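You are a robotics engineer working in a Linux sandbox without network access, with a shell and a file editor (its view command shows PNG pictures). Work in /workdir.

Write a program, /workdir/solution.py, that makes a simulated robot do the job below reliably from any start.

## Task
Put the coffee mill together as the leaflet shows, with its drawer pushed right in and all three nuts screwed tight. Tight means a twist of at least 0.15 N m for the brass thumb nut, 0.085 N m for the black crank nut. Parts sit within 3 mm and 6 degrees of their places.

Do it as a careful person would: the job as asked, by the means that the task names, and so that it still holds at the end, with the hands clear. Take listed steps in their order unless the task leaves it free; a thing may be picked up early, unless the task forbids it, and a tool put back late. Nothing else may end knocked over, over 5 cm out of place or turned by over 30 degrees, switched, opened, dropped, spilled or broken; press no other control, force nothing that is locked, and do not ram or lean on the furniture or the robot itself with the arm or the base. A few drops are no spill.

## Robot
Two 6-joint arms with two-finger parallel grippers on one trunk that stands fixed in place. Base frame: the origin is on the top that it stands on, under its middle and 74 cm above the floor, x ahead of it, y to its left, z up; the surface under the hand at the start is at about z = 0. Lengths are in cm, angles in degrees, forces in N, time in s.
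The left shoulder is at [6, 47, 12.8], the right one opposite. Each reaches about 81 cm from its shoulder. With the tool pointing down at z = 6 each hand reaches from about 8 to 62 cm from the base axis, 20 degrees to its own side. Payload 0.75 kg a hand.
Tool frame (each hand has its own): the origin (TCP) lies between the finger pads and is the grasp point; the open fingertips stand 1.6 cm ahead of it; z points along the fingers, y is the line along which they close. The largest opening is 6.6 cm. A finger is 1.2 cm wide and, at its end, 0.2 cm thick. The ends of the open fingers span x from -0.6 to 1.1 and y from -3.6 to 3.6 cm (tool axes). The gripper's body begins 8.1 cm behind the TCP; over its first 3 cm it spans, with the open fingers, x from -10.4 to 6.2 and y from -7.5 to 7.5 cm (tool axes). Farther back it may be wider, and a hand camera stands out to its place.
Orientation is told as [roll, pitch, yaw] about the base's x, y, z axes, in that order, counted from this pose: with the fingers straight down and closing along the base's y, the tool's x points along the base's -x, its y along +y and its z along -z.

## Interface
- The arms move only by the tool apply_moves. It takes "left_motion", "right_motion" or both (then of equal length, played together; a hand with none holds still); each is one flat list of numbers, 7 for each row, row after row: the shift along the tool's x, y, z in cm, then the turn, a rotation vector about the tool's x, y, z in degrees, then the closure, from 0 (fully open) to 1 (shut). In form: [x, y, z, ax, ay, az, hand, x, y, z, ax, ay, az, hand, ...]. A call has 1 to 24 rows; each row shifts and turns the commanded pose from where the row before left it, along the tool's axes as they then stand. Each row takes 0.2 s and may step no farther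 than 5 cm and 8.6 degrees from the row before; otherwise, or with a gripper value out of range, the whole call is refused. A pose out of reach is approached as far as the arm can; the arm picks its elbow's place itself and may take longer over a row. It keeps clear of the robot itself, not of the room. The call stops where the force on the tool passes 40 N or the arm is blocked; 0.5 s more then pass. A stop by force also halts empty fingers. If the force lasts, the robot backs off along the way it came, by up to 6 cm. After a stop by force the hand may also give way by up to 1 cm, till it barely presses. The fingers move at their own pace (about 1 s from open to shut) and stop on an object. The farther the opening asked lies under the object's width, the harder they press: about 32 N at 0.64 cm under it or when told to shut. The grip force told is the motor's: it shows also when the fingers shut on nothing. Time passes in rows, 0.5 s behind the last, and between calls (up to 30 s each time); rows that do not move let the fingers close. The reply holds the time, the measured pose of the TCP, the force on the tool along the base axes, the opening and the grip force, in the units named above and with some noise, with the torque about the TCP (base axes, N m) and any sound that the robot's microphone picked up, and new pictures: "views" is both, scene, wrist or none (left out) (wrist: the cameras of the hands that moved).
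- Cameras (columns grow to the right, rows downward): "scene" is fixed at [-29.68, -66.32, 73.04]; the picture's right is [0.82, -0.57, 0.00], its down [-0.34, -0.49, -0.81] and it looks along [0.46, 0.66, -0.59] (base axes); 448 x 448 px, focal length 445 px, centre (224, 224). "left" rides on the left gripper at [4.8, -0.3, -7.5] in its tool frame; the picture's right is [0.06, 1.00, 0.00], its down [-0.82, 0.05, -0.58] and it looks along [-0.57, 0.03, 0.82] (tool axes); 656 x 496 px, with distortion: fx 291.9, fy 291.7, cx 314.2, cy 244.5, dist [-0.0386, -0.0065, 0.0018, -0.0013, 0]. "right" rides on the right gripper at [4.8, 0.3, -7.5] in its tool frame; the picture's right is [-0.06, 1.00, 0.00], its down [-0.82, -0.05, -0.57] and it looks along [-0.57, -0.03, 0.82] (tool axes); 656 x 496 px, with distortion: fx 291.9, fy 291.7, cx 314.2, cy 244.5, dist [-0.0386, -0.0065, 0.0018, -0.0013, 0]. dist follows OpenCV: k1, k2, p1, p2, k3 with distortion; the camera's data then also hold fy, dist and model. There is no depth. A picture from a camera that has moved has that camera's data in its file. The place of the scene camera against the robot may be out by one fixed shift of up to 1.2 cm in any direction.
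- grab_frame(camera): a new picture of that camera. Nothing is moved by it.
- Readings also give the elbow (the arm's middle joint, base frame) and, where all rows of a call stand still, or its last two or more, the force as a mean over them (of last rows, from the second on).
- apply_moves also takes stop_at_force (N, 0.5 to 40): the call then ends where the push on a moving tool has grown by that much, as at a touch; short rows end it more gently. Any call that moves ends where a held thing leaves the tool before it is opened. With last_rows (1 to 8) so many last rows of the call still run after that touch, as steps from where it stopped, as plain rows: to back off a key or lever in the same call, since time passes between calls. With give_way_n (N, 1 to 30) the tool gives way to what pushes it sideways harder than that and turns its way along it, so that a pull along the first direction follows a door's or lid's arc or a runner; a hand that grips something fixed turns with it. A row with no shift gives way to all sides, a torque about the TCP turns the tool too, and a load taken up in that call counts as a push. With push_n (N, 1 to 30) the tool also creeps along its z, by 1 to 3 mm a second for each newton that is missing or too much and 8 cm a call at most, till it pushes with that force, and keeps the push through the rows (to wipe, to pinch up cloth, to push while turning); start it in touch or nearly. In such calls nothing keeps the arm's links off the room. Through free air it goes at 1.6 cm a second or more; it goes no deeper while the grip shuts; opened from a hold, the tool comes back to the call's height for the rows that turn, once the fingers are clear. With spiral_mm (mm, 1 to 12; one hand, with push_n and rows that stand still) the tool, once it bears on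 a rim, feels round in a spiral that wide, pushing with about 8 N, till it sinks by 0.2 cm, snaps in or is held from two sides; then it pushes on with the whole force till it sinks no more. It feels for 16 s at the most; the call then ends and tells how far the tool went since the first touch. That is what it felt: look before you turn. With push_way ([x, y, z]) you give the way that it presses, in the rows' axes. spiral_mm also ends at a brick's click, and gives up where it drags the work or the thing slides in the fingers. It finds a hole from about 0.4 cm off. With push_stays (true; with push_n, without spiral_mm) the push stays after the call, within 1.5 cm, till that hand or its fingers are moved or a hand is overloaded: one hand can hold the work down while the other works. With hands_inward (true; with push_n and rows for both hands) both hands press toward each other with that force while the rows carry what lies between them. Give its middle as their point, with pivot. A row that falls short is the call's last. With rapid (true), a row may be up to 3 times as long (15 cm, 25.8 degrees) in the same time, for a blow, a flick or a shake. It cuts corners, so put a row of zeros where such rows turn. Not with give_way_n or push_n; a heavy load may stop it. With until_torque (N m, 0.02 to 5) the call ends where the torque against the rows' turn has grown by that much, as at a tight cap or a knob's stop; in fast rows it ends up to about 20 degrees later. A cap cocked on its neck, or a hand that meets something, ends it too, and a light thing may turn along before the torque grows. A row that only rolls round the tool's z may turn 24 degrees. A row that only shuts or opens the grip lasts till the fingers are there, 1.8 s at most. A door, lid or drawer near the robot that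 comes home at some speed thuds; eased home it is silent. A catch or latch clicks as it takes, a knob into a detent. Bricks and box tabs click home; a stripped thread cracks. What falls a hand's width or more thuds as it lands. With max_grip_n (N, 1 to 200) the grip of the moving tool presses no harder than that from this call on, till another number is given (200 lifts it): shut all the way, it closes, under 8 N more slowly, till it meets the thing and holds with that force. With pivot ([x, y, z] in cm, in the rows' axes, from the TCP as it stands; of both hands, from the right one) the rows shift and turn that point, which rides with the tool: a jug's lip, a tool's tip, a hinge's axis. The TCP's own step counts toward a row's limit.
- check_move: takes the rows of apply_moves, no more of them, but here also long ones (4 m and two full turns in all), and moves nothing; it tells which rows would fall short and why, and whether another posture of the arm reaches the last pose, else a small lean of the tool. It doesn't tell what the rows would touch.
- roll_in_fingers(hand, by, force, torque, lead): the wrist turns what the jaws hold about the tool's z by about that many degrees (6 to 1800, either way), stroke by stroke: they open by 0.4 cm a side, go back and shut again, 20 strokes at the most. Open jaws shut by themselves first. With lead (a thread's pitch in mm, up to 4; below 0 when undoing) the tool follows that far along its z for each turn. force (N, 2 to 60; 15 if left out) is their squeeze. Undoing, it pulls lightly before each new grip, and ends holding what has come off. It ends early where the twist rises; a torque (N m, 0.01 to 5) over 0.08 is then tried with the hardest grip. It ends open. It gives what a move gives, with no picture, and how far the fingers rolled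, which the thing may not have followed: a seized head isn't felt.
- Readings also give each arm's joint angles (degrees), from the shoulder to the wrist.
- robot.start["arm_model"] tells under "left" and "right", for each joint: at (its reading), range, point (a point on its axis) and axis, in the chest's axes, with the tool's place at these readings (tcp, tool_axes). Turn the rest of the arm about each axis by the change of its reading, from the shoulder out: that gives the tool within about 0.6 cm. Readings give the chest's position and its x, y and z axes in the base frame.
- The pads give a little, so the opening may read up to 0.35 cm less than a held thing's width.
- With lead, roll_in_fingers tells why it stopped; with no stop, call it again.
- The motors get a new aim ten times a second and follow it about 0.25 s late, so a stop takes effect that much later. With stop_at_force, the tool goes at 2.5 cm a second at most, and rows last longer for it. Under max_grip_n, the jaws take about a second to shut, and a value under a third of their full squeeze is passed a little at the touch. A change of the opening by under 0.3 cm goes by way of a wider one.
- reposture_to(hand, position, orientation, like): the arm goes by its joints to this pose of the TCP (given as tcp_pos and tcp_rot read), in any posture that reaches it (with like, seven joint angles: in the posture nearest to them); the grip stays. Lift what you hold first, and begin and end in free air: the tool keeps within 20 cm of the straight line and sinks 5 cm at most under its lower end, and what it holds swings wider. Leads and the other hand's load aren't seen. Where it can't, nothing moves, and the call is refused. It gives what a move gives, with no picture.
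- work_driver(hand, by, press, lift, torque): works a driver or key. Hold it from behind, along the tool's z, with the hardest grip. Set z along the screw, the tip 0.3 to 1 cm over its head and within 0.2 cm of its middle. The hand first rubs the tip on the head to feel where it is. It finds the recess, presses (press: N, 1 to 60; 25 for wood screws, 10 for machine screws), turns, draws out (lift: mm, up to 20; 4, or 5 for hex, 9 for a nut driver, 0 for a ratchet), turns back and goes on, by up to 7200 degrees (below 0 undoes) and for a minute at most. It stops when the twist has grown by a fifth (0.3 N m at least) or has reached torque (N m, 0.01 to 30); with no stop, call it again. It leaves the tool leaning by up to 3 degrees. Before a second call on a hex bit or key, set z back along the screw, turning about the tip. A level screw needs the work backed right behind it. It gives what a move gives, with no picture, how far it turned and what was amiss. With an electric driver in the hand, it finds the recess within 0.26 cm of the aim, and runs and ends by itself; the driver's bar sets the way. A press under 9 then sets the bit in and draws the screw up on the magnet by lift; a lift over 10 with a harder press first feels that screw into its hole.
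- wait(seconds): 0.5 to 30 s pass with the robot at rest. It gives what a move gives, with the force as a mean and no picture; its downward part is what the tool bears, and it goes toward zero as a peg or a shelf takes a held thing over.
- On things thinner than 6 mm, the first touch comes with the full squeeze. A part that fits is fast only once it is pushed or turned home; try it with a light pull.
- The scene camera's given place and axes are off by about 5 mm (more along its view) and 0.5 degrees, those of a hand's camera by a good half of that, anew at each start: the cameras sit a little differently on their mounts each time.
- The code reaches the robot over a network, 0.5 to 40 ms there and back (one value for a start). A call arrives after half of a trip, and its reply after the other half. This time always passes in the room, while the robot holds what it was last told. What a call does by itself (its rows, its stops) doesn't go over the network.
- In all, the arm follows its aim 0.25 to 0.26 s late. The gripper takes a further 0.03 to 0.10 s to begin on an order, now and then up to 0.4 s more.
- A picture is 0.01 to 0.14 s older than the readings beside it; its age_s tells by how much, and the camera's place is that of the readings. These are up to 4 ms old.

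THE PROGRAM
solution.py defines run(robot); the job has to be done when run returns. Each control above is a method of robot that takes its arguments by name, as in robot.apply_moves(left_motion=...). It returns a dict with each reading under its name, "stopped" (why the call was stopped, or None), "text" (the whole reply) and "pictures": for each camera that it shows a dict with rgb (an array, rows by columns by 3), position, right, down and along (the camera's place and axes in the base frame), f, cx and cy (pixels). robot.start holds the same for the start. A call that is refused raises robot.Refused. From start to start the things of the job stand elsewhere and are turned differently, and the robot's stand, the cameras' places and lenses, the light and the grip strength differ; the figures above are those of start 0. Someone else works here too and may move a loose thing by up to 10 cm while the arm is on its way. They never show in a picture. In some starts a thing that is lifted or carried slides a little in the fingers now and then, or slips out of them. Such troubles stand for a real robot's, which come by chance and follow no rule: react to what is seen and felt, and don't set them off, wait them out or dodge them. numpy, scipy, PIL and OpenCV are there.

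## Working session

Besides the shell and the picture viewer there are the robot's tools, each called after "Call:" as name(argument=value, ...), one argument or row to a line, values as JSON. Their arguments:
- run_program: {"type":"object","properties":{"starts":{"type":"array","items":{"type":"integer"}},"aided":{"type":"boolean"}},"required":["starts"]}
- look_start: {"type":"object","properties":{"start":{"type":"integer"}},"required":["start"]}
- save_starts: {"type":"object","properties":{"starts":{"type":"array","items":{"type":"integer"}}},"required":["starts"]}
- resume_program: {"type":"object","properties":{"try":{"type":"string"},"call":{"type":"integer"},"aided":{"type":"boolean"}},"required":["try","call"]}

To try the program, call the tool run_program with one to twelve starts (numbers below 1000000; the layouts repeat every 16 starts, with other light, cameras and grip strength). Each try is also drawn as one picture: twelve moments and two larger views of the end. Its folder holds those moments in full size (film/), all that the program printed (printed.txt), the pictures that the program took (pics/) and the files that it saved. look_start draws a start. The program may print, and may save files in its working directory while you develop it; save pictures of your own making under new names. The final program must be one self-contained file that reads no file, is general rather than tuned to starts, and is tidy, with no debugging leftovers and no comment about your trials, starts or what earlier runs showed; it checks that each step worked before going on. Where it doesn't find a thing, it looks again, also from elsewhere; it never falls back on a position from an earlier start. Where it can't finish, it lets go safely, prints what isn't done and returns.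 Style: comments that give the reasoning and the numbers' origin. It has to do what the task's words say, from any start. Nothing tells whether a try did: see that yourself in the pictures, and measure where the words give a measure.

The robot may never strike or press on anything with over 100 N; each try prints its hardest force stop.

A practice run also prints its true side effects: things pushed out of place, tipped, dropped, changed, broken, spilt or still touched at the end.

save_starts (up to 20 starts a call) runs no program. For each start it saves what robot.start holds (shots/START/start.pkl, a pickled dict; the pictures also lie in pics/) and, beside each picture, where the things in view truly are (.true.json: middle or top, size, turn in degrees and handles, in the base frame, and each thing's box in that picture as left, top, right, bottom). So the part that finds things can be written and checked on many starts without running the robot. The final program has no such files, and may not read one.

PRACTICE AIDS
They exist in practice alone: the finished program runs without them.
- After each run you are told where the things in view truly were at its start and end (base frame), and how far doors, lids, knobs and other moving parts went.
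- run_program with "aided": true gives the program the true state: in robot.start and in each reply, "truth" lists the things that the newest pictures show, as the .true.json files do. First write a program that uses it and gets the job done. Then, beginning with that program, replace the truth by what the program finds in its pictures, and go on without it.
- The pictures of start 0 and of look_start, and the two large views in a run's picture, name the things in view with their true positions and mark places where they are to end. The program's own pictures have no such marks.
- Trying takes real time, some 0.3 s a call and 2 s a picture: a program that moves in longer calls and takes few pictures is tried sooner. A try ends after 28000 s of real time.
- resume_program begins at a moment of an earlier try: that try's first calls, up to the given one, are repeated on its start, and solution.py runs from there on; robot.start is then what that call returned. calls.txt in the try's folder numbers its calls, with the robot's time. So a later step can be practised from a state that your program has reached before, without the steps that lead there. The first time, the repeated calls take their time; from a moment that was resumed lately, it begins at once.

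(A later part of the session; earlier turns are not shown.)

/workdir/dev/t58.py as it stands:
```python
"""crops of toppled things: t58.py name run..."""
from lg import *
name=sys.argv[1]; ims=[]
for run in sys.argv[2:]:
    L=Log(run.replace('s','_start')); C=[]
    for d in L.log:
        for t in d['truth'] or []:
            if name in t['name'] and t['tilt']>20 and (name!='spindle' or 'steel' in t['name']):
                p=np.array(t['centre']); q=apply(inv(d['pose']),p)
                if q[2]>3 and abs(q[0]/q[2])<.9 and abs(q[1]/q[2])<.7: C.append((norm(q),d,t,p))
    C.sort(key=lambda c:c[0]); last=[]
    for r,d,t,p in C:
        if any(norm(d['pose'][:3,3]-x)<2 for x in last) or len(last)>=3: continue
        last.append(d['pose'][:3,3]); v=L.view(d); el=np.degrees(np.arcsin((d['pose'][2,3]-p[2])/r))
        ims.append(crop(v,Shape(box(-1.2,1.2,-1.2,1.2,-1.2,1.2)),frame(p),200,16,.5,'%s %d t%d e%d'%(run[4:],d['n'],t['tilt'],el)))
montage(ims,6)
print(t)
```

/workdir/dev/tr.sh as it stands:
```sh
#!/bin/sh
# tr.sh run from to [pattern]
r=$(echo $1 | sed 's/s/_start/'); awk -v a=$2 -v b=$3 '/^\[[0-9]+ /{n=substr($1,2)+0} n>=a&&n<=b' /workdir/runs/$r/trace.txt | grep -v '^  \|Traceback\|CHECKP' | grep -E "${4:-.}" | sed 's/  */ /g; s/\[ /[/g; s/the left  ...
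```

Call:
run_program(
  starts=[128,129,131,134,136,140,133,138],
  aided=true,
)

```text
start 128: the program ran to its end; ended at 557 s after 491 calls; force stops 1, the hardest at 47 N; side effects: none; picture: runs/037_start128/film.png
truly, at the start (base frame, cm): small grounds drawer middle [9.1, 15.6, 2.4], turned -88.0 degrees; steel burr spindle middle [1.5, 29.5, 6.6], turned -79.0 degrees; grey ring burr middle [12.3, 27.6, 1.1], turned -86.0 degrees; green iron hopper middle [27.8, 21.8, 2.0], turned -92.0 degrees; white bearing bush middle [14.3, -25.2, 1.0], turned -126.0 degrees; brass hopper cover middle [23.4, -15.8, 0.6], turned -102.0 degrees; black notched collar middle [18.8, -30.9, 0.5], turned -74.0 degrees; balanced steel crank middle [13.9, -15.5, 1.6], turned -98.0 degrees; brass thumb nut middle [8.4, -8.2, 1.3], turned -90.0 degrees; brass thumb nut middle [-2.2, -17.1, 1.3], turned -64.0 degrees; leaflet middle [41.2, -26.6, 13.3], turned -93.0 degrees; cherry mill case middle [18.5, 2.0, 5.9], turned -90.0 degrees
truly, at the end (base frame, cm): small grounds drawer middle [9.1, 15.6, 2.4], turned -88.0 degrees; steel burr spindle middle [1.5, 29.5, 6.6], turned -79.0 degrees; green iron hopper middle [27.8, 21.8, 2.0], turned -92.0 degrees; white bearing bush middle [26.0, -25.8, 1.0], turned -142.0 degrees; brass hopper cover middle [23.4, -15.8, 0.6], turned -102.0 degrees; black notched collar middle [18.8, -30.9, 0.5], turned -74.0 degrees; balanced steel crank middle [10.2, -21.1, 1.6], turned -103.0 degrees; brass thumb nut middle [8.4, -8.2, 1.3], turned -90.0 degrees; brass thumb nut middle [19.9, -23.9, 1.3], turned -56.0 degrees; black crank nut middle [7.8, -30.0, 1.0], turned 101.0 degrees; leaflet middle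 [41.2, -26.6, 13.3], turned -93.0 degrees; cherry mill case middle [18.5, 2.0, 5.9], turned -90.0 degrees; beech spindle block middle [1.5, 29.5, 0.9], turned -79.0 degrees
TROUBLE crank nut the crank nut has left the fingers; TROUBLE crank nut the crank nut could not be picked up; TROUBLE crank nut the crank nut could not be picked up; TROUBLE bush the bush has left the fingers; TROUBLE thumb nut the thumb nut has left the fingers; The mill is put together.
t 557

start 129: the program ran to its end; ended at 1003 s after 900 calls; force stops 0; side effects: mill cap on the floor; picture: runs/037_start129/film.png
truly, at the start (base frame, cm): small grounds drawer middle [10.5, 16.7, 2.4], turned -90.0 degrees; steel burr spindle middle [1.1, 28.6, 6.6], turned -66.0 degrees; grey ring burr middle [11.0, 34.2, 1.1], turned -94.0 degrees; green iron hopper middle [23.8, 22.7, 2.0], turned -95.0 degrees; white bearing bush middle [20.2, -20.6, 1.0], turned -92.0 degrees; brass hopper cover middle [23.8, -13.1, 0.6], turned -86.0 degrees; black notched collar middle [20.5, -26.7, 0.5], turned -92.0 degrees; balanced steel crank middle [15.8, -16.8, 1.6], turned -87.0 degrees; brass thumb nut middle [9.2, -11.1, 1.3], turned -103.0 degrees; brass thumb nut middle [6.2, -18.8, 1.3], turned -110.0 degrees; cherry mill case middle [18.5, 2.0, 5.9], turned -90.0 degrees; leaflet middle [41.1, -31.1, 13.3], turned -88.0 degrees; beech spindle block middle [1.1, 28.6, 0.9], turned -66.0 degrees
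truly, at the end (base frame, cm): small grounds drawer middle [10.5, 16.7, 2.4], turned -90.0 degrees; steel burr spindle middle [1.1, 28.6, 6.6], turned -66.0 degrees; grey ring burr middle [11.0, 34.2, 1.1], turned -94.0 degrees; green iron hopper middle [23.8, 22.7, 2.0], turned -95.0 degrees; white bearing bush middle [20.2, -20.6, 1.0], turned -92.0 degrees; brass hopper cover middle [23.8, -13.1, 0.6], turned -86.0 degrees; black notched collar middle [20.5, -26.7, 0.5], turned -92.0 degrees; balanced steel crank middle [15.8, -16.8, 1.6], turned -87.0 degrees; brass thumb nut middle [9.2, -11.1, 1.3], turned -103.0 degrees; brass thumb nut middle [6.2, -18.8, 1.3], turned -110.0 degrees; black crank nut middle [-10.1, -50.9, -72.9], turned 81.0 degrees; leaflet middle [41.1, -31.1, 13.3], turned -88.0 degrees; beech spindle block middle [1.1, 28.6, 0.9], turned -66.0 degrees; cherry mill case middle [18.5, 2.0, 5.9], turned -90.0 degrees
TROUBLE crank nut the crank nut has left the fingers; TROUBLE crank nut the crank nut is nowhere to be seen; TROUBLE crank nut the crank nut is nowhere to be seen; TROUBLE crank nut the crank nut is nowhere to be seen; FAILED crank nut RuntimeError('time cap')

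start 131: the program ran to its end; ended at 1000 s after 1037 calls; force stops 0; side effects: mill nut2 is still touched; picture: runs/037_start131/film.png
truly, at the start (base frame, cm): small grounds drawer middle [2.5, 19.9, 2.4], turned -91.0 degrees; steel burr spindle middle [3.5, 32.4, 6.6], turned -118.0 degrees; grey ring burr middle [13.7, 27.5, 1.1], turned -81.0 degrees; green iron hopper middle [27.1, 21.5, 2.0], turned -69.0 degrees; white bearing bush middle [14.3, -26.9, 1.0], turned -66.0 degrees; brass hopper cover middle [20.3, -15.2, 0.6], turned -97.0 degrees; black notched collar middle [20.4, -27.1, 0.5], turned -70.0 degrees; balanced steel crank middle [8.2, -14.9, 1.6], turned -86.0 degrees; brass thumb nut middle [0.3, -16.4, 1.3], turned -70.0 degrees; black crank nut middle [14.5, -31.7, 1.0], turned -100.0 degrees; leaflet middle [40.4, -25.0, 13.3], turned -87.0 degrees; beech spindle block middle [3.5, 32.4, 0.9], turned -118.0 degrees
truly, at the end (base frame, cm): small grounds drawer middle [2.5, 19.9, 2.4], turned -91.0 degrees; steel burr spindle middle [3.5, 32.4, 6.6], turned -118.0 degrees; grey ring burr middle [13.7, 27.5, 1.1], turned -81.0 degrees; green iron hopper middle [27.1, 21.5, 2.0], turned -69.0 degrees; white bearing bush middle [12.0, -29.5, 1.0], turned 167.0 degrees; brass hopper cover middle [20.3, -15.2, 0.6], turned -97.0 degrees; black notched collar middle [20.4, -27.1, 0.5], turned -70.0 degrees; balanced steel crank middle [8.2, -14.9, 1.6], turned -86.0 degrees; brass thumb nut middle [24.1, -35.4, 4.1], turned 69.0 degrees; leaflet middle [40.4, -25.0, 13.3], turned -87.0 degrees; beech spindle block middle [3.5, 32.4, 0.9], turned -118.0 degrees; cherry mill case middle [18.5, 2.0, 5.9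], turned -90.0 degrees
TROUBLE crank nut the crank nut has left the fingers; TROUBLE crank nut the crank nut could not be picked up; TROUBLE crank nut the crank nut could not be picked up; TROUBLE crank nut the crank nut could not be picked up; TROUBLE crank nut the crank nut could not be picked up; TROUBLE crank nut the crank nut could not be picked up; TROUBLE bush the bush has left the fingers; TROUBLE thumb nut the thumb nut has left the fingers; TROUBLE thumb nut the thumb nut could not be picked up; FAILED thumb nut RuntimeError('time cap')

start 134: the program ran to its end; ended at 508 s after 450 calls; force stops 0; side effects: none; picture: runs/037_start134/film.png
truly, at the start (base frame, cm): small grounds drawer middle [9.3, 17.4, 2.4], turned -118.0 degrees; steel burr spindle middle [-1.0, 29.6, 6.6], turned -105.0 degrees; grey ring burr middle [14.5, 28.9, 1.1], turned -112.0 degrees; green iron hopper middle [37.7, 9.8, 2.0], turned -101.0 degrees; white bearing bush middle [7.1, -23.3, 1.0], turned -108.0 degrees; brass hopper cover middle [24.0, -16.7, 0.6], turned -96.0 degrees; black notched collar middle [23.8, -29.6, 0.5], turned -99.0 degrees; balanced steel crank middle [15.7, -17.8, 1.6], turned -93.0 degrees; brass thumb nut middle [9.0, -14.0, 1.3], turned -74.0 degrees; brass thumb nut middle [1.5, -20.2, 1.3], turned -117.0 degrees; black crank nut middle [0.1, -26.7, 1.0], turned -56.0 degrees; leaflet middle [40.7, -31.7, 13.3], turned -92.0 degrees
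truly, at the end (base frame, cm): small grounds drawer middle [9.3, 17.4, 2.4], turned -118.0 degrees; steel burr spindle middle [-1.0, 29.6, 6.6], turned -105.0 degrees; grey ring burr middle [14.5, 28.9, 1.1], turned -112.0 degrees; green iron hopper middle [37.7, 9.8, 2.0], turned -101.0 degrees; white bearing bush middle [8.5, -21.9, 1.0], turned 132.0 degrees; brass hopper cover middle [24.0, -16.7, 0.6], turned -96.0 degrees; black notched collar middle [23.8, -29.6, 0.5], turned -99.0 degrees; balanced steel crank middle [15.7, -17.8, 1.6], turned -93.0 degrees; brass thumb nut middle [9.0, -14.0, 1.3], turned -74.0 degrees; brass thumb nut middle [18.7, -35.9, 1.3], turned 86.0 degrees; black crank nut middle [12.5, -29.9, 1.0], turned -45.0 degrees; leaflet middle [40.7, -31.7, 13.3], turned -92.0 degrees; cherry mill case middle [18.5, 2.0, 5.9], turned -90.0 degrees; beech spindle block middle [-1.0, 29.6, 0.9], turned -105.0 degrees
TROUBLE crank nut the crank nut has left the fingers; TROUBLE bush the bush has left the fingers; TROUBLE thumb nut the thumb nut has left the fingers; The mill is put together.
t 508

start 136: the program ran to its end; ended at 310 s after 291 calls; force stops 0; side effects: none; picture: runs/037_start136/film.png
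truly, at the start (base frame, cm): small grounds drawer middle [16.1, 16.0, 2.4], turned -90.0 degrees; steel burr spindle middle [0.8, 21.7, 6.6], turned -63.0 degrees; grey ring burr middle [17.8, 24.5, 1.1], turned -104.0 degrees; green iron hopper middle [37.3, 10.6, 2.0], turned -91.0 degrees; white bearing bush middle [17.7, -37.2, 1.0], turned -106.0 degrees; brass hopper cover middle [24.6, -18.0, 0.6], turned -98.0 degrees; black notched collar middle [23.7, -33.0, 0.5], turned -58.0 degrees; balanced steel crank middle [13.2, -23.8, 1.6], turned -117.0 degrees; brass thumb nut middle [12.2, -13.4, 1.3], turned -71.0 degrees; brass thumb nut middle [3.1, -10.9, 1.3], turned -117.0 degrees; black crank nut middle [1.3, -31.0, 1.0], turned -59.0 degrees; leaflet middle [41.9, -26.6, 13.3], turned -90.0 degrees
truly, at the end (base frame, cm): small grounds drawer middle [16.1, 16.0, 2.4], turned -90.0 degrees; steel burr spindle middle [0.8, 21.7, 6.6], turned -63.0 degrees; grey ring burr middle [17.8, 24.5, 1.1], turned -104.0 degrees; green iron hopper middle [37.3, 10.6, 2.0], turned -91.0 degrees; white bearing bush middle [8.0, -20.2, 1.0], turned -51.0 degrees; brass hopper cover middle [24.6, -18.0, 0.6], turned -98.0 degrees; black notched collar middle [23.7, -33.0, 0.5], turned -58.0 degrees; balanced steel crank middle [16.8, -18.8, 1.6], turned -115.0 degrees; brass thumb nut middle [8.1, -14.2, 1.3], turned -91.0 degrees; brass thumb nut middle [3.1, -10.9, 1.3], turned -117.0 degrees; cherry mill case middle [18.5, -3.0, 5.9], turned -90.0 degrees; leaflet middle [41.9, -26.6, 13.3], turned -90.0 degrees; beech spindle block middle [0.8, 21.7, 0.9], turned -63.0 degrees
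TROUBLE crank nut the crank nut has left the fingers; TROUBLE bush the bush has left the fingers; TROUBLE thumb nut the thumb nut has left the fingers; The mill is put together.
t 310

start 140: the program ran to its end; ended at 659 s after 558 calls; force stops 0; side effects: none; picture: runs/037_start140/film.png
truly, at the start (base frame, cm): small grounds drawer middle [13.7, 16.7, 2.4], turned -86.0 degrees; steel burr spindle middle [6.5, 32.0, 6.6], turned -81.0 degrees; grey ring burr middle [20.5, 26.5, 1.1], turned -53.0 degrees; green iron hopper middle [35.7, 16.5, 2.0], turned -119.0 degrees; white bearing bush middle [20.0, -29.7, 1.0], turned -115.0 degrees; brass hopper cover middle [22.7, -14.3, 0.6], turned -88.0 degrees; black notched collar middle [25.3, -26.7, 0.5], turned -74.0 degrees; balanced steel crank middle [11.9, -16.2, 1.6], turned -104.0 degrees; brass thumb nut middle [5.9, -13.7, 1.3], turned -79.0 degrees; brass thumb nut middle [1.0, -17.9, 1.3], turned -84.0 degrees; black crank nut middle [5.9, -24.7, 1.0], turned -84.0 degrees; leaflet middle [40.0, -16.2, 13.3], turned -92.0 degrees
truly, at the end (base frame, cm): small grounds drawer middle [13.7, 16.7, 2.4], turned -86.0 degrees; steel burr spindle middle [6.5, 32.0, 6.6], turned -81.0 degrees; grey ring burr middle [20.5, 26.5, 1.1], turned -53.0 degrees; green iron hopper middle [35.7, 16.5, 2.0], turned -119.0 degrees; white bearing bush middle [14.5, -29.7, 1.0], turned 14.0 degrees; brass hopper cover middle [22.7, -14.3, 0.6], turned -88.0 degrees; black notched collar middle [25.3, -26.7, 0.5], turned -74.0 degrees; balanced steel crank middle [11.9, -16.2, 1.6], turned -104.0 degrees; brass thumb nut middle [5.9, -13.7, 1.3], turned -79.0 degrees; brass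 thumb nut middle [18.6, -23.8, 1.3], turned -124.0 degrees; leaflet middle [40.0, -16.2, 13.3], turned -92.0 degrees; cherry mill case middle [18.5, 2.0, 5.9], turned -90.0 degrees; beech spindle block middle [6.5, 32.0, 0.9], turned -81.0 degrees
TROUBLE crank nut the crank nut has left the fingers; TROUBLE crank nut the crank nut could not be picked up; TROUBLE crank nut the crank nut could not be picked up; TROUBLE crank nut the crank nut could not be picked up; TROUBLE crank nut the crank nut could not be picked up; TROUBLE crank nut the crank nut could not be picked up; TROUBLE bush the bush has left the fingers; TROUBLE thumb nut the right arm can't go straight to [  0.7 -18.1  11.6]; TROUBLE thumb nut the thumb nut has left the fingers; The mill is put together.
t 660

start 133: the program ran to its end; ended at 1001 s after 1100 calls; force stops 0; side effects: mill cap is still touched; picture: runs/037_start133/film.png
truly, at the start (base frame, cm): small grounds drawer middle [13.4, 17.6, 2.4], turned -92.0 degrees; steel burr spindle middle [6.0, 34.6, 6.6], turned -58.0 degrees; grey ring burr middle [20.0, 29.2, 1.1], turned -60.0 degrees; green iron hopper middle [37.1, 13.5, 2.0], turned -57.0 degrees; white bearing bush middle [5.2, -25.1, 1.0], turned -109.0 degrees; brass hopper cover middle [19.8, -15.0, 0.6], turned -101.0 degrees; black notched collar middle [21.4, -30.6, 0.5], turned -115.0 degrees; balanced steel crank middle [9.2, -15.8, 1.6], turned -111.0 degrees; brass thumb nut middle [1.1, -8.9, 1.3], turned -82.0 degrees; brass thumb nut middle [-3.6, -15.8, 1.3], turned -87.0 degrees; black crank nut middle [9.2, -31.5, 1.0], turned -80.0 degrees; leaflet middle [41.3, -21.9, 13.3], turned -87.0 degrees; beech spindle block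 middle [6.0, 34.6, 0.9], turned -58.0 degrees
truly, at the end (base frame, cm): small grounds drawer middle [13.4, 17.6, 2.4], turned -92.0 degrees; steel burr spindle middle [6.0, 34.6, 6.6], turned -58.0 degrees; grey ring burr middle [20.0, 29.2, 1.1], turned -60.0 degrees; green iron hopper middle [37.1, 13.5, 2.0], turned -57.0 degrees; white bearing bush middle [5.2, -25.1, 1.0], turned -109.0 degrees; brass hopper cover middle [19.8, -15.0, 0.6], turned -101.0 degrees; black notched collar middle [21.4, -30.6, 0.5], turned -115.0 degrees; balanced steel crank middle [9.2, -15.8, 1.6], turned -111.0 degrees; brass thumb nut middle [1.1, -8.9, 1.3], turned -82.0 degrees; brass thumb nut middle [-3.6, -15.8, 1.3], turned -87.0 degrees; black crank nut middle [14.2, -26.0, 3.4], turned 124.0 degrees; leaflet middle [41.3, -21.9, 13.3], turned -87.0 degrees; cherry mill case middle [18.5, 2.0, 5.9], turned -90.0 degrees; beech spindle block middle [6.0, 34.6, 0.9], turned -58.0 degrees
TROUBLE crank nut the crank nut has left the fingers; TROUBLE crank nut the crank nut could not be picked up; TROUBLE crank nut the right arm can't go straight to [ 11.9 -31.5   7.1]; TROUBLE crank nut the crank nut could not be picked up; FAILED crank nut RuntimeError('time cap')

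start 138: the program ran to its end; ended at 933 s after 974 calls; force stops 1, the hardest at 42 N; side effects: none; picture: runs/037_start138/film.png
truly, at the start (base frame, cm): small grounds drawer middle [9.8, 18.4, 2.4], turned -101.0 degrees; steel burr spindle middle [0.0, 31.0, 6.6], turned -92.0 degrees; grey ring burr middle [8.6, 28.4, 1.1], turned -94.0 degrees; green iron hopper middle [24.8, 21.9, 2.0], turned -98.0 degrees; white bearing bush middle [25.3, -27.2, 1.0], turned -113.0 degrees; brass hopper cover middle [36.3, -2.5, 0.6], turned -111.0 degrees; black notched collar middle [25.1, -15.7, 0.5], turned -101.0 degrees; balanced steel crank middle [14.0, -18.2, 1.6], turned -95.0 degrees; brass thumb nut middle [1.9, -7.5, 1.3], turned -65.0 degrees; brass thumb nut middle [0.9, -16.3, 1.3], turned -61.0 degrees; black crank nut middle [9.8, -31.6, 1.0], turned -85.0 degrees; leaflet middle [40.8, -31.3, 13.3], turned -93.0 degrees; cherry mill case middle [18.5, 2.0, 5.9], turned -90.0 degrees
truly, at the end (base frame, cm): small grounds drawer middle [9.8, 18.4, 2.4], turned -101.0 degrees; steel burr spindle middle [0.0, 31.0, 6.6], turned -92.0 degrees; grey ring burr middle [8.6, 28.4, 1.1], turned -94.0 degrees; green iron hopper middle [24.8, 21.9, 2.0], turned -98.0 degrees; white bearing bush middle [20.7, -32.3, 1.0], turned -158.0 degrees; brass hopper cover middle [36.3, -2.5, 0.6], turned -111.0 degrees; black notched collar middle [25.1, -15.7, 0.5], turned -101.0 degrees; balanced steel crank middle [14.0, -18.2, 1.6], turned -95.0 degrees; brass thumb nut middle [1.9, -7.5, 1.3], turned -65.0 degrees; brass thumb nut middle [10.7, -30.3, 1.3], turned -79.0 degrees; black crank nut middle [20.6, -22.1, 1.0],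 turned 149.0 degrees; leaflet middle [40.8, -31.3, 13.3], turned -93.0 degrees; cherry mill case middle [18.5, 2.0, 5.9], turned -90.0 degrees; beech spindle block middle [0.0, 31.0, 0.9], turned -92.0 degrees
TROUBLE crank nut the crank nut has left the fingers; TROUBLE crank nut the crank nut could not be picked up; TROUBLE crank nut the crank nut could not be picked up; TROUBLE crank nut the crank nut could not be picked up; TROUBLE crank nut the crank nut could not be picked up; TROUBLE bush the bush has left the fingers; TROUBLE thumb nut the thumb nut has left the fingers; The mill is put together.
t 933
```

```bash
cd /workdir; for s in 128 129 131 134 136 140 133 138; do echo "== $s"; W=130 sh dev/tr.sh 037s$s 0 9999 'DROPPED|examine|PUT|STOP' | head -${N:-13}; done
```

```text
== 128
[82 85] DROPPED crank nut (3.89 -11.10 9.96 y72.4 t22.0) TRUE [5.3, -11.9] y-117 t76 z-0.7
[103 114] examine crank nut -> None 1 (5.40 -11.89 -0.09 y148.2 t0.0) TRUE [5.3, -11.9] y-117 t76 z-0.7
[122 144] examine crank nut -> None 1 (5.39 -11.88 -0.10 y148.2 t0.0) TRUE [5.3, -11.9] y-117 t76 z-0.7
[141 175] examine crank nut -> None 1 (5.56 -12.10 -0.12 y-107.5 t0.0) TRUE [5.3, -11.9] y-117 t76 z-0.7
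[177 211] PUT crank nut 1 (8.00 -29.90 0.00 y90.0 t0.0) TRUE [7.9, -29.9] y-171 t77 z-0.7
[202 234] STOP the force on the tool passed its limit at 47 N (the readings are from after the stop); the commanded pose is now th
[206 238] PUT crank nut 0 (8.00 -30.00 0.00 y-30.0 t0.0) TRUE [8.0, -29.7] y91 t0 z0.0
[231 272] examine crank nut -> None 0 (7.99 -29.72 -0.02 y-2.8 t0.0) TRUE [8.0, -29.7] y91 t0 z0.0
[259 297] PUT crank nut 0 (8.00 -30.00 0.00 y0.0 t0.0) TRUE [7.8, -30.0] y101 t0 z0.0
[281 319] DROPPED bush (14.54 -24.88 11.06 y75.1 t32.1) TRUE [13.9, -26.6] y-115 t0 z0.0
[299 351] examine bush -> None 0 (13.97 -26.63 -0.04 y-3.5 t0.0) TRUE [13.9, -26.6] y-115 t0 z0.0
[326 382] PUT bush 0 (26.00 -26.00 0.00 y-30.0 t0.0) TRUE [26.0, -25.8] y-142 t0 z0.0
[347 400] DROPPED thumb nut (-0.64 -16.17 10.07 y105.1 t17.7) TRUE [-1.1, -12.2] y-7 t83 z-0.6
== 129
[82 83] DROPPED crank nut (3.14 -25.80 10.49 y103.3 t21.9)
[181 192] examine crank nut -> None 1 (-6.69 10.03 0.03 y-70.6 t0.0)
[279 312] examine crank nut -> None 1 (-5.81 22.86 0.01 y-122.4 t0.0)
[358 403] examine crank nut -> None 1 (-6.51 9.93 0.03 y-100.6 t0.0)
[422 475] examine crank nut -> None 2 None
[449 511] examine crank nut -> None 1 (-5.80 20.35 0.02 y-117.5 t0.0)
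[489 560] examine crank nut -> None 1 (-6.95 20.14 0.04 y-119.7 t0.0)
[835 932] examine crank nut -> None 1 (-6.45 21.90 0.02 y-73.5 t0.0)
== 131
[82 87] DROPPED crank nut (14.98 -31.10 10.07 y-61.9 t35.1) TRUE [8.2, -41.2] y27 t180 z0.0
[120 132] examine crank nut -> None 1 (-6.10 17.63 -0.02 y14.1 t0.0) TRUE [8.2, -41.2] y27 t180 z0.0
[190 223] examine crank nut -> None 1 (16.47 42.18 -0.07 y-69.6 t0.0) TRUE [8.2, -41.2] y27 t180 z0.0
[223 261] examine crank nut -> None 1 (-2.32 14.20 0.01 y113.8 t0.0) TRUE [8.2, -41.2] y27 t180 z0.0
[263 323] examine crank nut -> None 1 (-5.99 -4.63 0.00 y-44.2 t0.0) TRUE [8.2, -41.2] y27 t180 z0.0
[295 370] examine crank nut -> None 2 None TRUE [8.2, -41.2] y27 t180 z0.0
[324 410] examine crank nut -> None 2 None TRUE [8.2, -41.2] y27 t180 z0.0
[355 454] examine crank nut -> None 2 None TRUE [8.2, -41.2] y27 t180 z0.0
[382 494] examine crank nut -> None 1 (-6.05 4.54 0.01 y-101.7 t0.0) TRUE [8.2, -41.2] y27 t180 z0.0
[405 520] DROPPED bush (14.89 -26.13 7.33 y59.8 t18.2) TRUE [12.5, -29.4] y-29 t90 z-0.4
[423 547] examine bush -> None 1 (12.45 -30.45 0.01 y-119.7 t0.0) TRUE [12.5, -29.4] y-29 t90 z-0.4
[451 579] PUT bush 1 (11.45 -28.00 0.00 y180.0 t0.0) TRUE [11.7, -27.4] y-89 t90 z-0.5
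[485 606] PUT bush 0 (12.00 -30.00 0.00 y-120.0 t0.0) TRUE [11.8, -29.5] y-74 t0 z0.0
== 134
[81 86] DROPPED crank nut (-0.24 -26.20 10.42 y107.0 t21.1) TRUE [15.2, -37.0] y-61 t0 z0.0
[102 118] examine crank nut -> None 0 (14.46 -37.11 0.03 y1.7 t0.0) TRUE [15.2, -37.0] y-61 t0 z0.0
[133 149] PUT crank nut 0 (12.00 -30.00 0.00 y30.0 t0.0) TRUE [12.6, -29.9] y-31 t0 z0.0
[160 173] PUT crank nut 0 (12.00 -30.00 0.00 y30.0 t0.0) TRUE [12.5, -29.9] y-45 t0 z0.0
[182 193] DROPPED bush (7.89 -20.73 8.86 y73.0 t18.6) TRUE [6.3, -27.0] y73 t180 z0.0
[200 222] examine bush -> None 3 (5.69 -27.04 -0.01 y-0.7 t0.0) TRUE [6.3, -27.0] y73 t180 z0.0
[231 259] PUT bush 1 (7.45 -22.00 0.00 y180.0 t0.0) TRUE [8.5, -21.7] y90 t90 z-0.4
[246 281] examine bush -> None 1 (7.42 -21.73 0.01 y179.1 t0.0) TRUE [8.5, -21.7] y90 t90 z-0.4
[277 320] PUT bush 0 (8.00 -22.00 0.00 y180.0 t0.0) TRUE [8.5, -21.9] y136 t0 z0.0
[292 342] examine bush -> None 0 (7.93 -21.96 -0.01 y2.1 t0.0) TRUE [8.5, -21.9] y136 t0 z0.0
[321 372] PUT bush 0 (8.00 -22.00 0.00 y0.0 t0.0) TRUE [8.5, -21.9] y132 t0 z0.0
[342 390] DROPPED thumb nut (2.30 -18.64 6.65 y104.7 t27.9) TRUE [4.4, -18.7] y-50 t83 z-0.6
[363 418] examine thumb nut -> None 1 (3.94 -18.47 0.03 y51.1 t0.0) TRUE [9.0, -14.0] y-74 t0 z0.0
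== 136
[83 86] DROPPED crank nut (3.02 -27.21 7.90 y-17.6 t43.9) TRUE [2.1, -24.8] y93 t180 z0.0
[104 112] examine crank nut -> None 0 (2.20 -24.66 0.03 y2.0 t0.0) TRUE [2.1, -24.8] y93 t180 z0.0
[133 139] PUT crank nut 0 (18.00 -28.00 0.00 y-30.0 t0.0) TRUE [18.1, -28.3] y64 t180 z0.0
[154 156] DROPPED bush (17.74 -35.43 6.70 y44.9 t41.6) TRUE [16.7, -36.8] y-110 t0 z0.0
[185 195] examine bush -> None 0 (16.54 -36.63 -0.01 y0.0 t0.0) TRUE [16.7, -36.8] y-110 t0 z0.0
[215 229] PUT bush 0 (8.00 -20.00 0.00 y60.0 t0.0) TRUE [8.0, -20.2] y-51 t0 z0.0
[237 246] DROPPED thumb nut (12.30 -13.33 9.79 y78.0 t25.2) TRUE [12.1, -11.9] y-94 t0 z0.0
[258 275] examine thumb nut -> None 0 (12.08 -11.78 0.01 y-0.6 t0.0) TRUE [12.1, -11.9] y-94 t0 z0.0
[291 310] PUT thumb nut 0 (8.00 -14.00 0.00 y0.0 t0.0) TRUE [8.1, -14.2] y-91 t0 z0.0
== 140
[82 85] DROPPED crank nut (6.25 -23.05 10.09 y75.5 t21.8) TRUE [1.6, -43.0] y-71 t76 z-0.6
[103 111] examine crank nut -> None 2 None TRUE [1.6, -43.0] y-71 t76 z-0.6
[123 133] examine crank nut -> None 1 (25.19 1.03 -0.00 y-91.2 t0.0) TRUE [1.6, -43.0] y-71 t76 z-0.6
[158 171] examine crank nut -> None 1 (-5.37 4.38 0.03 y-90.5 t0.0) TRUE [1.6, -43.0] y-71 t76 z-0.6
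[197 228] examine crank nut -> None 1 (-5.62 4.62 0.02 y-90.7 t0.0) TRUE [1.6, -43.0] y-71 t76 z-0.6
[235 280] examine crank nut -> None 1 (-5.75 5.72 0.02 y-130.2 t0.0) TRUE [1.6, -43.0] y-71 t76 z-0.6
[274 333] examine crank nut -> None 1 (-4.92 15.19 0.00 y-118.8 t0.0) TRUE [1.6, -43.0] y-71 t76 z-0.6
[313 380] examine crank nut -> None 1 (-6.16 3.38 0.04 y-92.2 t0.0) TRUE [1.6, -43.0] y-71 t76 z-0.6
[339 405] DROPPED bush (19.72 -28.37 8.86 y47.3 t21.8) TRUE [18.4, -30.0] y-107 t66 z-0.5
[358 432] examine bush -> None 2 (17.51 -30.60 -0.03 y-138.7 t0.0) TRUE [18.4, -30.0] y-107 t66 z-0.5
[387 462] PUT bush 2 (15.54 -28.00 0.00 y180.0 t0.0) TRUE [16.1, -27.8] y-91 t90 z-0.2
[405 488] examine bush -> None 1 (15.06 -28.00 0.01 y177.8 t0.0) TRUE [16.1, -27.8] y-91 t90 z-0.2
[436 524] PUT bush 0 (14.00 -30.00 0.00 y-30.0 t0.0) TRUE [14.7, -30.2] y-16 t0 z0.0
== 133
[81 88] DROPPED crank nut (9.32 -30.55 10.15 y74.1 t33.3) TRUE [10.1, -28.1] y113 t124 z-0.6
[111 124] examine crank nut -> None 1 (9.65 -28.27 -0.09 y-91.9 t0.0) TRUE [10.1, -28.1] y113 t124 z-0.6
[143 159] PUT crank nut 1 (13.91 -26.05 0.00 y-150.0 t0.0) TRUE [15.5, -25.6] y5 t180 z0.0
[187 201] PUT crank nut 1 (13.91 -26.05 0.00 y-150.0 t0.0) TRUE [14.2, -26.1] y-29 t180 z0.0
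[240 259] examine crank nut -> None 0 (14.23 -25.92 0.11 y0.9 t0.0) TRUE [14.2, -26.1] y-29 t180 z0.0
[267 288] PUT crank nut 0 (14.00 -26.00 0.00 y0.0 t0.0) TRUE [14.2, -26.2] y-30 t179 z0.0
[291 313] examine crank nut -> None 1 (13.98 -26.29 -0.02 y-109.9 t0.0) TRUE [14.2, -26.2] y-30 t179 z0.0
[352 389] PUT crank nut 1 (12.10 -30.00 0.00 y0.0 t0.0) TRUE [12.2, -30.2] y149 t180 z0.0
[383 421] PUT crank nut 0 (12.00 -30.00 0.00 y-120.0 t0.0) TRUE [11.5, -31.4] y18 t180 z0.0
[410 451] examine crank nut -> None 1 (11.29 -31.54 -0.04 y-106.9 t0.0) TRUE [11.5, -31.4] y18 t180 z0.0
[501 510] examine crank nut -> None 1 (11.30 -31.51 -0.05 y-108.1 t0.0) TRUE [11.5, -31.4] y18 t180 z0.0
[593 605] PUT crank nut 1 (11.91 -29.95 0.00 y150.0 t0.0) TRUE [12.1, -30.0] y48 t180 z0.0
[623 635] PUT crank nut 0 (12.00 -30.00 0.00 y-120.0 t0.0) TRUE [12.4, -29.4] y146 t75 z-0.3
== 138
[83 86] DROPPED crank nut (9.56 -29.36 7.75 y87.6 t38.5) TRUE [15.8, -34.8] y64 t124 z-0.6
[116 124] examine crank nut -> None 1 (14.85 -34.62 0.03 y-126.8 t0.0) TRUE [15.8, -34.8] y64 t124 z-0.6
[159 171] examine crank nut -> None 1 (15.04 -34.74 0.00 y-125.6 t0.0) TRUE [15.8, -34.8] y64 t124 z-0.6
[200 218] examine crank nut -> None 1 (15.10 -34.75 0.01 y-127.4 t0.0) TRUE [15.8, -34.8] y64 t124 z-0.6
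[318 282] examine crank nut -> None 1 (15.05 -34.73 -0.00 y-127.0 t0.0) TRUE [15.8, -34.8] y64 t124 z-0.6
[467 393] examine crank nut -> None 1 (14.89 -34.63 0.02 y-128.8 t0.0) TRUE [15.8, -34.8] y64 t124 z-0.6
[506 432] PUT crank nut 1 (21.95 -35.91 0.00 y120.0 t0.0) TRUE [22.7, -36.6] y49 t124 z-0.6
[536 460] PUT crank nut 0 (22.00 -36.00 0.00 y-120.0 t0.0) TRUE [22.7, -36.9] y161 t77 z-0.7
[548 476] examine crank nut -> None 1 (21.79 -36.60 -0.11 y-108.7 t0.0) TRUE [22.7, -36.9] y161 t77 z-0.7
[634 576] PUT crank nut 1 (20.05 -22.09 0.00 y-60.0 t0.0) TRUE [20.7, -22.0] y-158 t77 z-0.7
[667 605] PUT crank nut 0 (22.00 -36.00 0.00 y-120.0 t0.0) TRUE [22.7, -36.0] y118 t0 z0.0
[679 621] examine crank nut -> None 0 (21.70 -35.76 -0.01 y-1.2 t0.0) TRUE [22.7, -36.0] y118 t0 z0.0
[707 648] PUT crank nut 0 (20.00 -22.00 0.00 y30.0 t0.0) TRUE [20.6, -22.1] y149 t0 z0.0
```

```bash
cd /workdir/dev && python t58.py "crank nut" 037s128 037s131 037s134 037s140 037s133 037s138 | cut -c1-300
```

```text
{'name': 'black crank nut', 'centre': [15.8, -34.8, 1.1], 'size': [2.3, 2.3, 2.0], 'yaw': 64.0, 'tilt': 124, 'foot_top_z': [-0.6, 2.8]}
```

View /workdir/tmp/m.png

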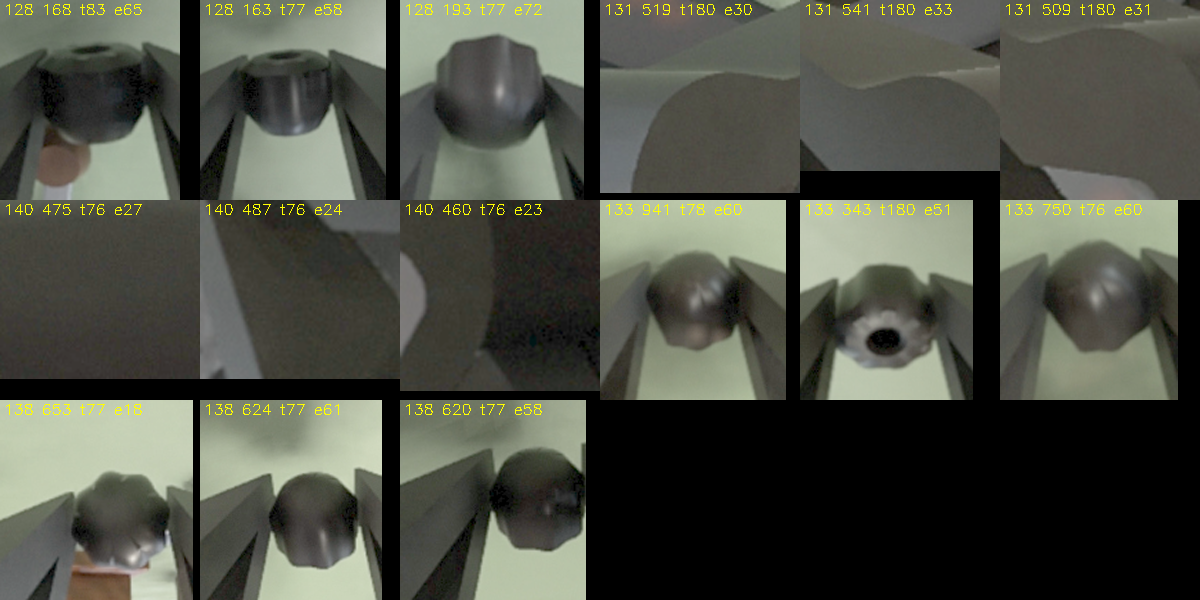

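```bash
cd /workdir && for s in 128 131 134 140 138; do echo "== $s"; W=130 sh dev/tr.sh 037s$s 0 9999 '(DROPPED|examine|PUT) (thumb|bush)|STOP' | tail -${N:-12}; done; sh dev/tr.sh 037s128 190 207
```

```text
== 128
[202 234] STOP the force on the tool passed its limit at 47 N (the readings are from after the stop); the commanded pose is now th
[281 319] DROPPED bush (14.54 -24.88 11.06 y75.1 t32.1) TRUE [13.9, -26.6] y-115 t0 z0.0
[299 351] examine bush -> None 0 (13.97 -26.63 -0.04 y-3.5 t0.0) TRUE [13.9, -26.6] y-115 t0 z0.0
[326 382] PUT bush 0 (26.00 -26.00 0.00 y-30.0 t0.0) TRUE [26.0, -25.8] y-142 t0 z0.0
[347 400] DROPPED thumb nut (-0.64 -16.17 10.07 y105.1 t17.7) TRUE [-1.1, -12.2] y-7 t83 z-0.6
[388 449] examine thumb nut -> None 1 (-0.95 -11.88 0.05 y95.1 t0.0) TRUE [8.4, -8.2] y-90 t0 z0.0
[418 479] PUT thumb nut 1 (20.13 -23.77 0.00 y60.0 t0.0) TRUE [20.0, -23.9] y-41 t83 z-0.6
[449 506] PUT thumb nut 0 (20.00 -24.00 0.00 y90.0 t0.0) TRUE [20.1, -23.8] y-57 t0 z0.0
[464 529] examine thumb nut -> None 0 (20.18 -23.97 0.03 y-0.2 t0.0) TRUE [20.1, -23.8] y-57 t0 z0.0
[491 557] PUT thumb nut 0 (20.00 -24.00 0.00 y0.0 t0.0) TRUE [19.9, -23.9] y-56 t0 z0.0
== 131
[586 728] examine thumb nut -> None 1 (2.36 -20.55 0.08 y-101.4 t0.0) TRUE [1.9, -19.9] y180 t83 z-0.6
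[615 762] PUT thumb nut 1 (23.77 -35.87 0.00 y150.0 t0.0) TRUE [24.1, -35.2] y71 t83 z-0.6
[654 783] PUT thumb nut 1 (23.77 -35.87 0.00 y150.0 t0.0) TRUE [24.1, -35.3] y71 t83 z-0.6
[694 806] PUT thumb nut 1 (23.77 -35.87 0.00 y150.0 t0.0) TRUE [24.1, -35.3] y71 t83 z-0.6
[733 828] PUT thumb nut 1 (23.77 -35.87 0.00 y150.0 t0.0) TRUE [24.2, -35.3] y71 t83 z-0.6
[772 849] PUT thumb nut 1 (23.77 -35.87 0.00 y150.0 t0.0) TRUE [24.2, -35.4] y71 t83 z-0.6
[811 871] PUT thumb nut 1 (23.77 -35.87 0.00 y150.0 t0.0) TRUE [24.1, -35.4] y71 t83 z-0.6
[851 894] PUT thumb nut 1 (23.77 -35.87 0.00 y150.0 t0.0) TRUE [24.2, -35.3] y70 t83 z-0.6
[890 916] PUT thumb nut 1 (23.77 -35.87 0.00 y150.0 t0.0) TRUE [24.1, -35.4] y71 t83 z-0.6
[930 939] PUT thumb nut 1 (23.77 -35.87 0.00 y150.0 t0.0) TRUE [24.2, -35.3] y71 t83 z-0.6
[968 966] PUT thumb nut 1 (23.77 -35.87 0.00 y150.0 t0.0) TRUE [24.1, -35.4] y71 t83 z-0.6
[1008 988] PUT thumb nut 1 (23.77 -35.87 0.00 y150.0 t0.0) TRUE [24.1, -35.4] y71 t83 z-0.6
== 134
[182 193] DROPPED bush (7.89 -20.73 8.86 y73.0 t18.6) TRUE [6.3, -27.0] y73 t180 z0.0
[200 222] examine bush -> None 3 (5.69 -27.04 -0.01 y-0.7 t0.0) TRUE [6.3, -27.0] y73 t180 z0.0
[231 259] PUT bush 1 (7.45 -22.00 0.00 y180.0 t0.0) TRUE [8.5, -21.7] y90 t90 z-0.4
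[246 281] examine bush -> None 1 (7.42 -21.73 0.01 y179.1 t0.0) TRUE [8.5, -21.7] y90 t90 z-0.4
[277 320] PUT bush 0 (8.00 -22.00 0.00 y180.0 t0.0) TRUE [8.5, -21.9] y136 t0 z0.0
[292 342] examine bush -> None 0 (7.93 -21.96 -0.01 y2.1 t0.0) TRUE [8.5, -21.9] y136 t0 z0.0
[321 372] PUT bush 0 (8.00 -22.00 0.00 y0.0 t0.0) TRUE [8.5, -21.9] y132 t0 z0.0
[342 390] DROPPED thumb nut (2.30 -18.64 6.65 y104.7 t27.9) TRUE [4.4, -18.7] y-50 t83 z-0.6
[363 418] examine thumb nut -> None 1 (3.94 -18.47 0.03 y51.1 t0.0) TRUE [9.0, -14.0] y-74 t0 z0.0
[395 450] PUT thumb nut 0 (18.00 -36.00 0.00 y-120.0 t0.0) TRUE [18.7, -35.8] y93 t0 z0.0
[422 480] examine thumb nut -> None 0 (17.98 -36.04 0.05 y3.1 t0.0) TRUE [18.7, -35.8] y93 t0 z0.0
[450 508] PUT thumb nut 0 (18.00 -36.00 0.00 y0.0 t0.0) TRUE [18.7, -35.9] y86 t0 z0.0
== 140
[339 405] DROPPED bush (19.72 -28.37 8.86 y47.3 t21.8) TRUE [18.4, -30.0] y-107 t66 z-0.5
[358 432] examine bush -> None 2 (17.51 -30.60 -0.03 y-138.7 t0.0) TRUE [18.4, -30.0] y-107 t66 z-0.5
[387 462] PUT bush 2 (15.54 -28.00 0.00 y180.0 t0.0) TRUE [16.1, -27.8] y-91 t90 z-0.2
[405 488] examine bush -> None 1 (15.06 -28.00 0.01 y177.8 t0.0) TRUE [16.1, -27.8] y-91 t90 z-0.2
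[436 524] PUT bush 0 (14.00 -30.00 0.00 y-30.0 t0.0) TRUE [14.7, -30.2] y-16 t0 z0.0
[460 555] examine bush -> None 0 (14.24 -30.39 -0.03 y-0.2 t0.0) TRUE [14.7, -30.2] y-16 t0 z0.0
[487 584] PUT bush 0 (14.00 -30.00 0.00 y30.0 t0.0) TRUE [14.5, -29.7] y14 t0 z0.0
[509 603] DROPPED thumb nut (0.66 -18.12 6.58 y101.5 t29.6) TRUE [0.9, -16.7] y-97 t0 z0.0
[529 630] examine thumb nut -> None 0 (0.30 -16.75 0.09 y-0.4 t0.0) TRUE [5.9, -13.7] y-79 t0 z0.0
[558 660] PUT thumb nut 0 (18.00 -24.00 0.00 y-30.0 t0.0) TRUE [18.6, -23.8] y-124 t0 z0.0
== 138
[728 665] DROPPED bush (24.53 -25.24 7.69 y46.9 t30.9) TRUE [23.8, -26.5] y-124 t0 z0.0
[751 693] examine bush -> None 0 (23.03 -26.40 -0.06 y-0.3 t0.0) TRUE [23.8, -26.5] y-124 t0 z0.0
[779 722] PUT bush 0 (20.00 -32.00 0.00 y-30.0 t0.0) TRUE [20.7, -32.3] y-158 t0 z0.0
[801 741] DROPPED thumb nut (0.89 -15.71 9.14 y105.8 t20.1) TRUE [-1.3, -11.5] y144 t180 z0.0
[822 769] examine thumb nut -> None 2 (-1.97 -11.18 0.15 y-0.2 t0.0) TRUE [1.9, -7.5] y-65 t0 z0.0
[857 808] STOP the force on the tool passed its limit at 42 N (the readings are from after the stop); the commanded pose is now th
[861 812] PUT thumb nut 1 (14.23 -30.13 0.00 y-30.0 t0.0) TRUE [14.8, -30.2] y-118 t82 z-0.4
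[885 839] examine thumb nut -> None 1 (14.14 -30.09 0.05 y-29.4 t0.0) TRUE [14.8, -30.2] y-118 t82 z-0.4
[917 868] PUT thumb nut 0 (10.00 -30.00 0.00 y-90.0 t0.0) TRUE [10.6, -30.2] y-169 t0 z0.0
[944 898] examine thumb nut -> None 0 (9.81 -29.89 0.03 y-1.9 t0.0) TRUE [10.6, -30.2] y-169 t0 z0.0
[974 933] PUT thumb nut 0 (10.00 -30.00 0.00 y90.0 t0.0) TRUE [10.7, -30.3] y-79 t0 z0.0
[190 221] glide -> True (0,) [-0.04 0.11 -0. 0.41 -0.07 0.11] F [0. -1. 4.]
[193 223] check_load -> fit 0.55/90 [-0.13 -0.01 -0.05 0.01 0.25 0.03] w2.18 grasp [-0.38 -0.01 1.71] TRUE [7.9, -30.0] y-171 t77 z1.9
[193 223] pick -> True 1 TRUE [7.9, -30.0] y-171 t77 z1.9
[197 229] check_load -> fit 0.49/73 [0. 0.01 0.5 0.12 -0.03 -1. ] w2.18 grasp [1.04 -0.01 2.16] TRUE [8.3, -30.1] y94 t2 z2.5
[202 234] STOP the force on the tool passed its limit at 47 N (the readings are from after the stop); the commanded pose is now the me
[202 234] glide -> False (0.3, 0.6) [-0.03 0.03 0.77 0.7 -0.47 -0.78] F [-2. -1. 2.] TRUE [8.0, -30.0] y92 t2 z0.7
[203 235] press -> None {} (7.76 -29.84 3.15 y-32.0 t31.4) F [-2. -2. 7.] TRUE [8.0, -30.0] y92 t2 z0.7 ['stops so far: 1, the hardest at 47 N']
[205 238] put_down right -> None
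[206 238] PUT crank nut 0 (8.00 -30.00 0.00 y-30.0 t0.0) TRUE [8.0, -29.7] y91 t0 z0.0
```

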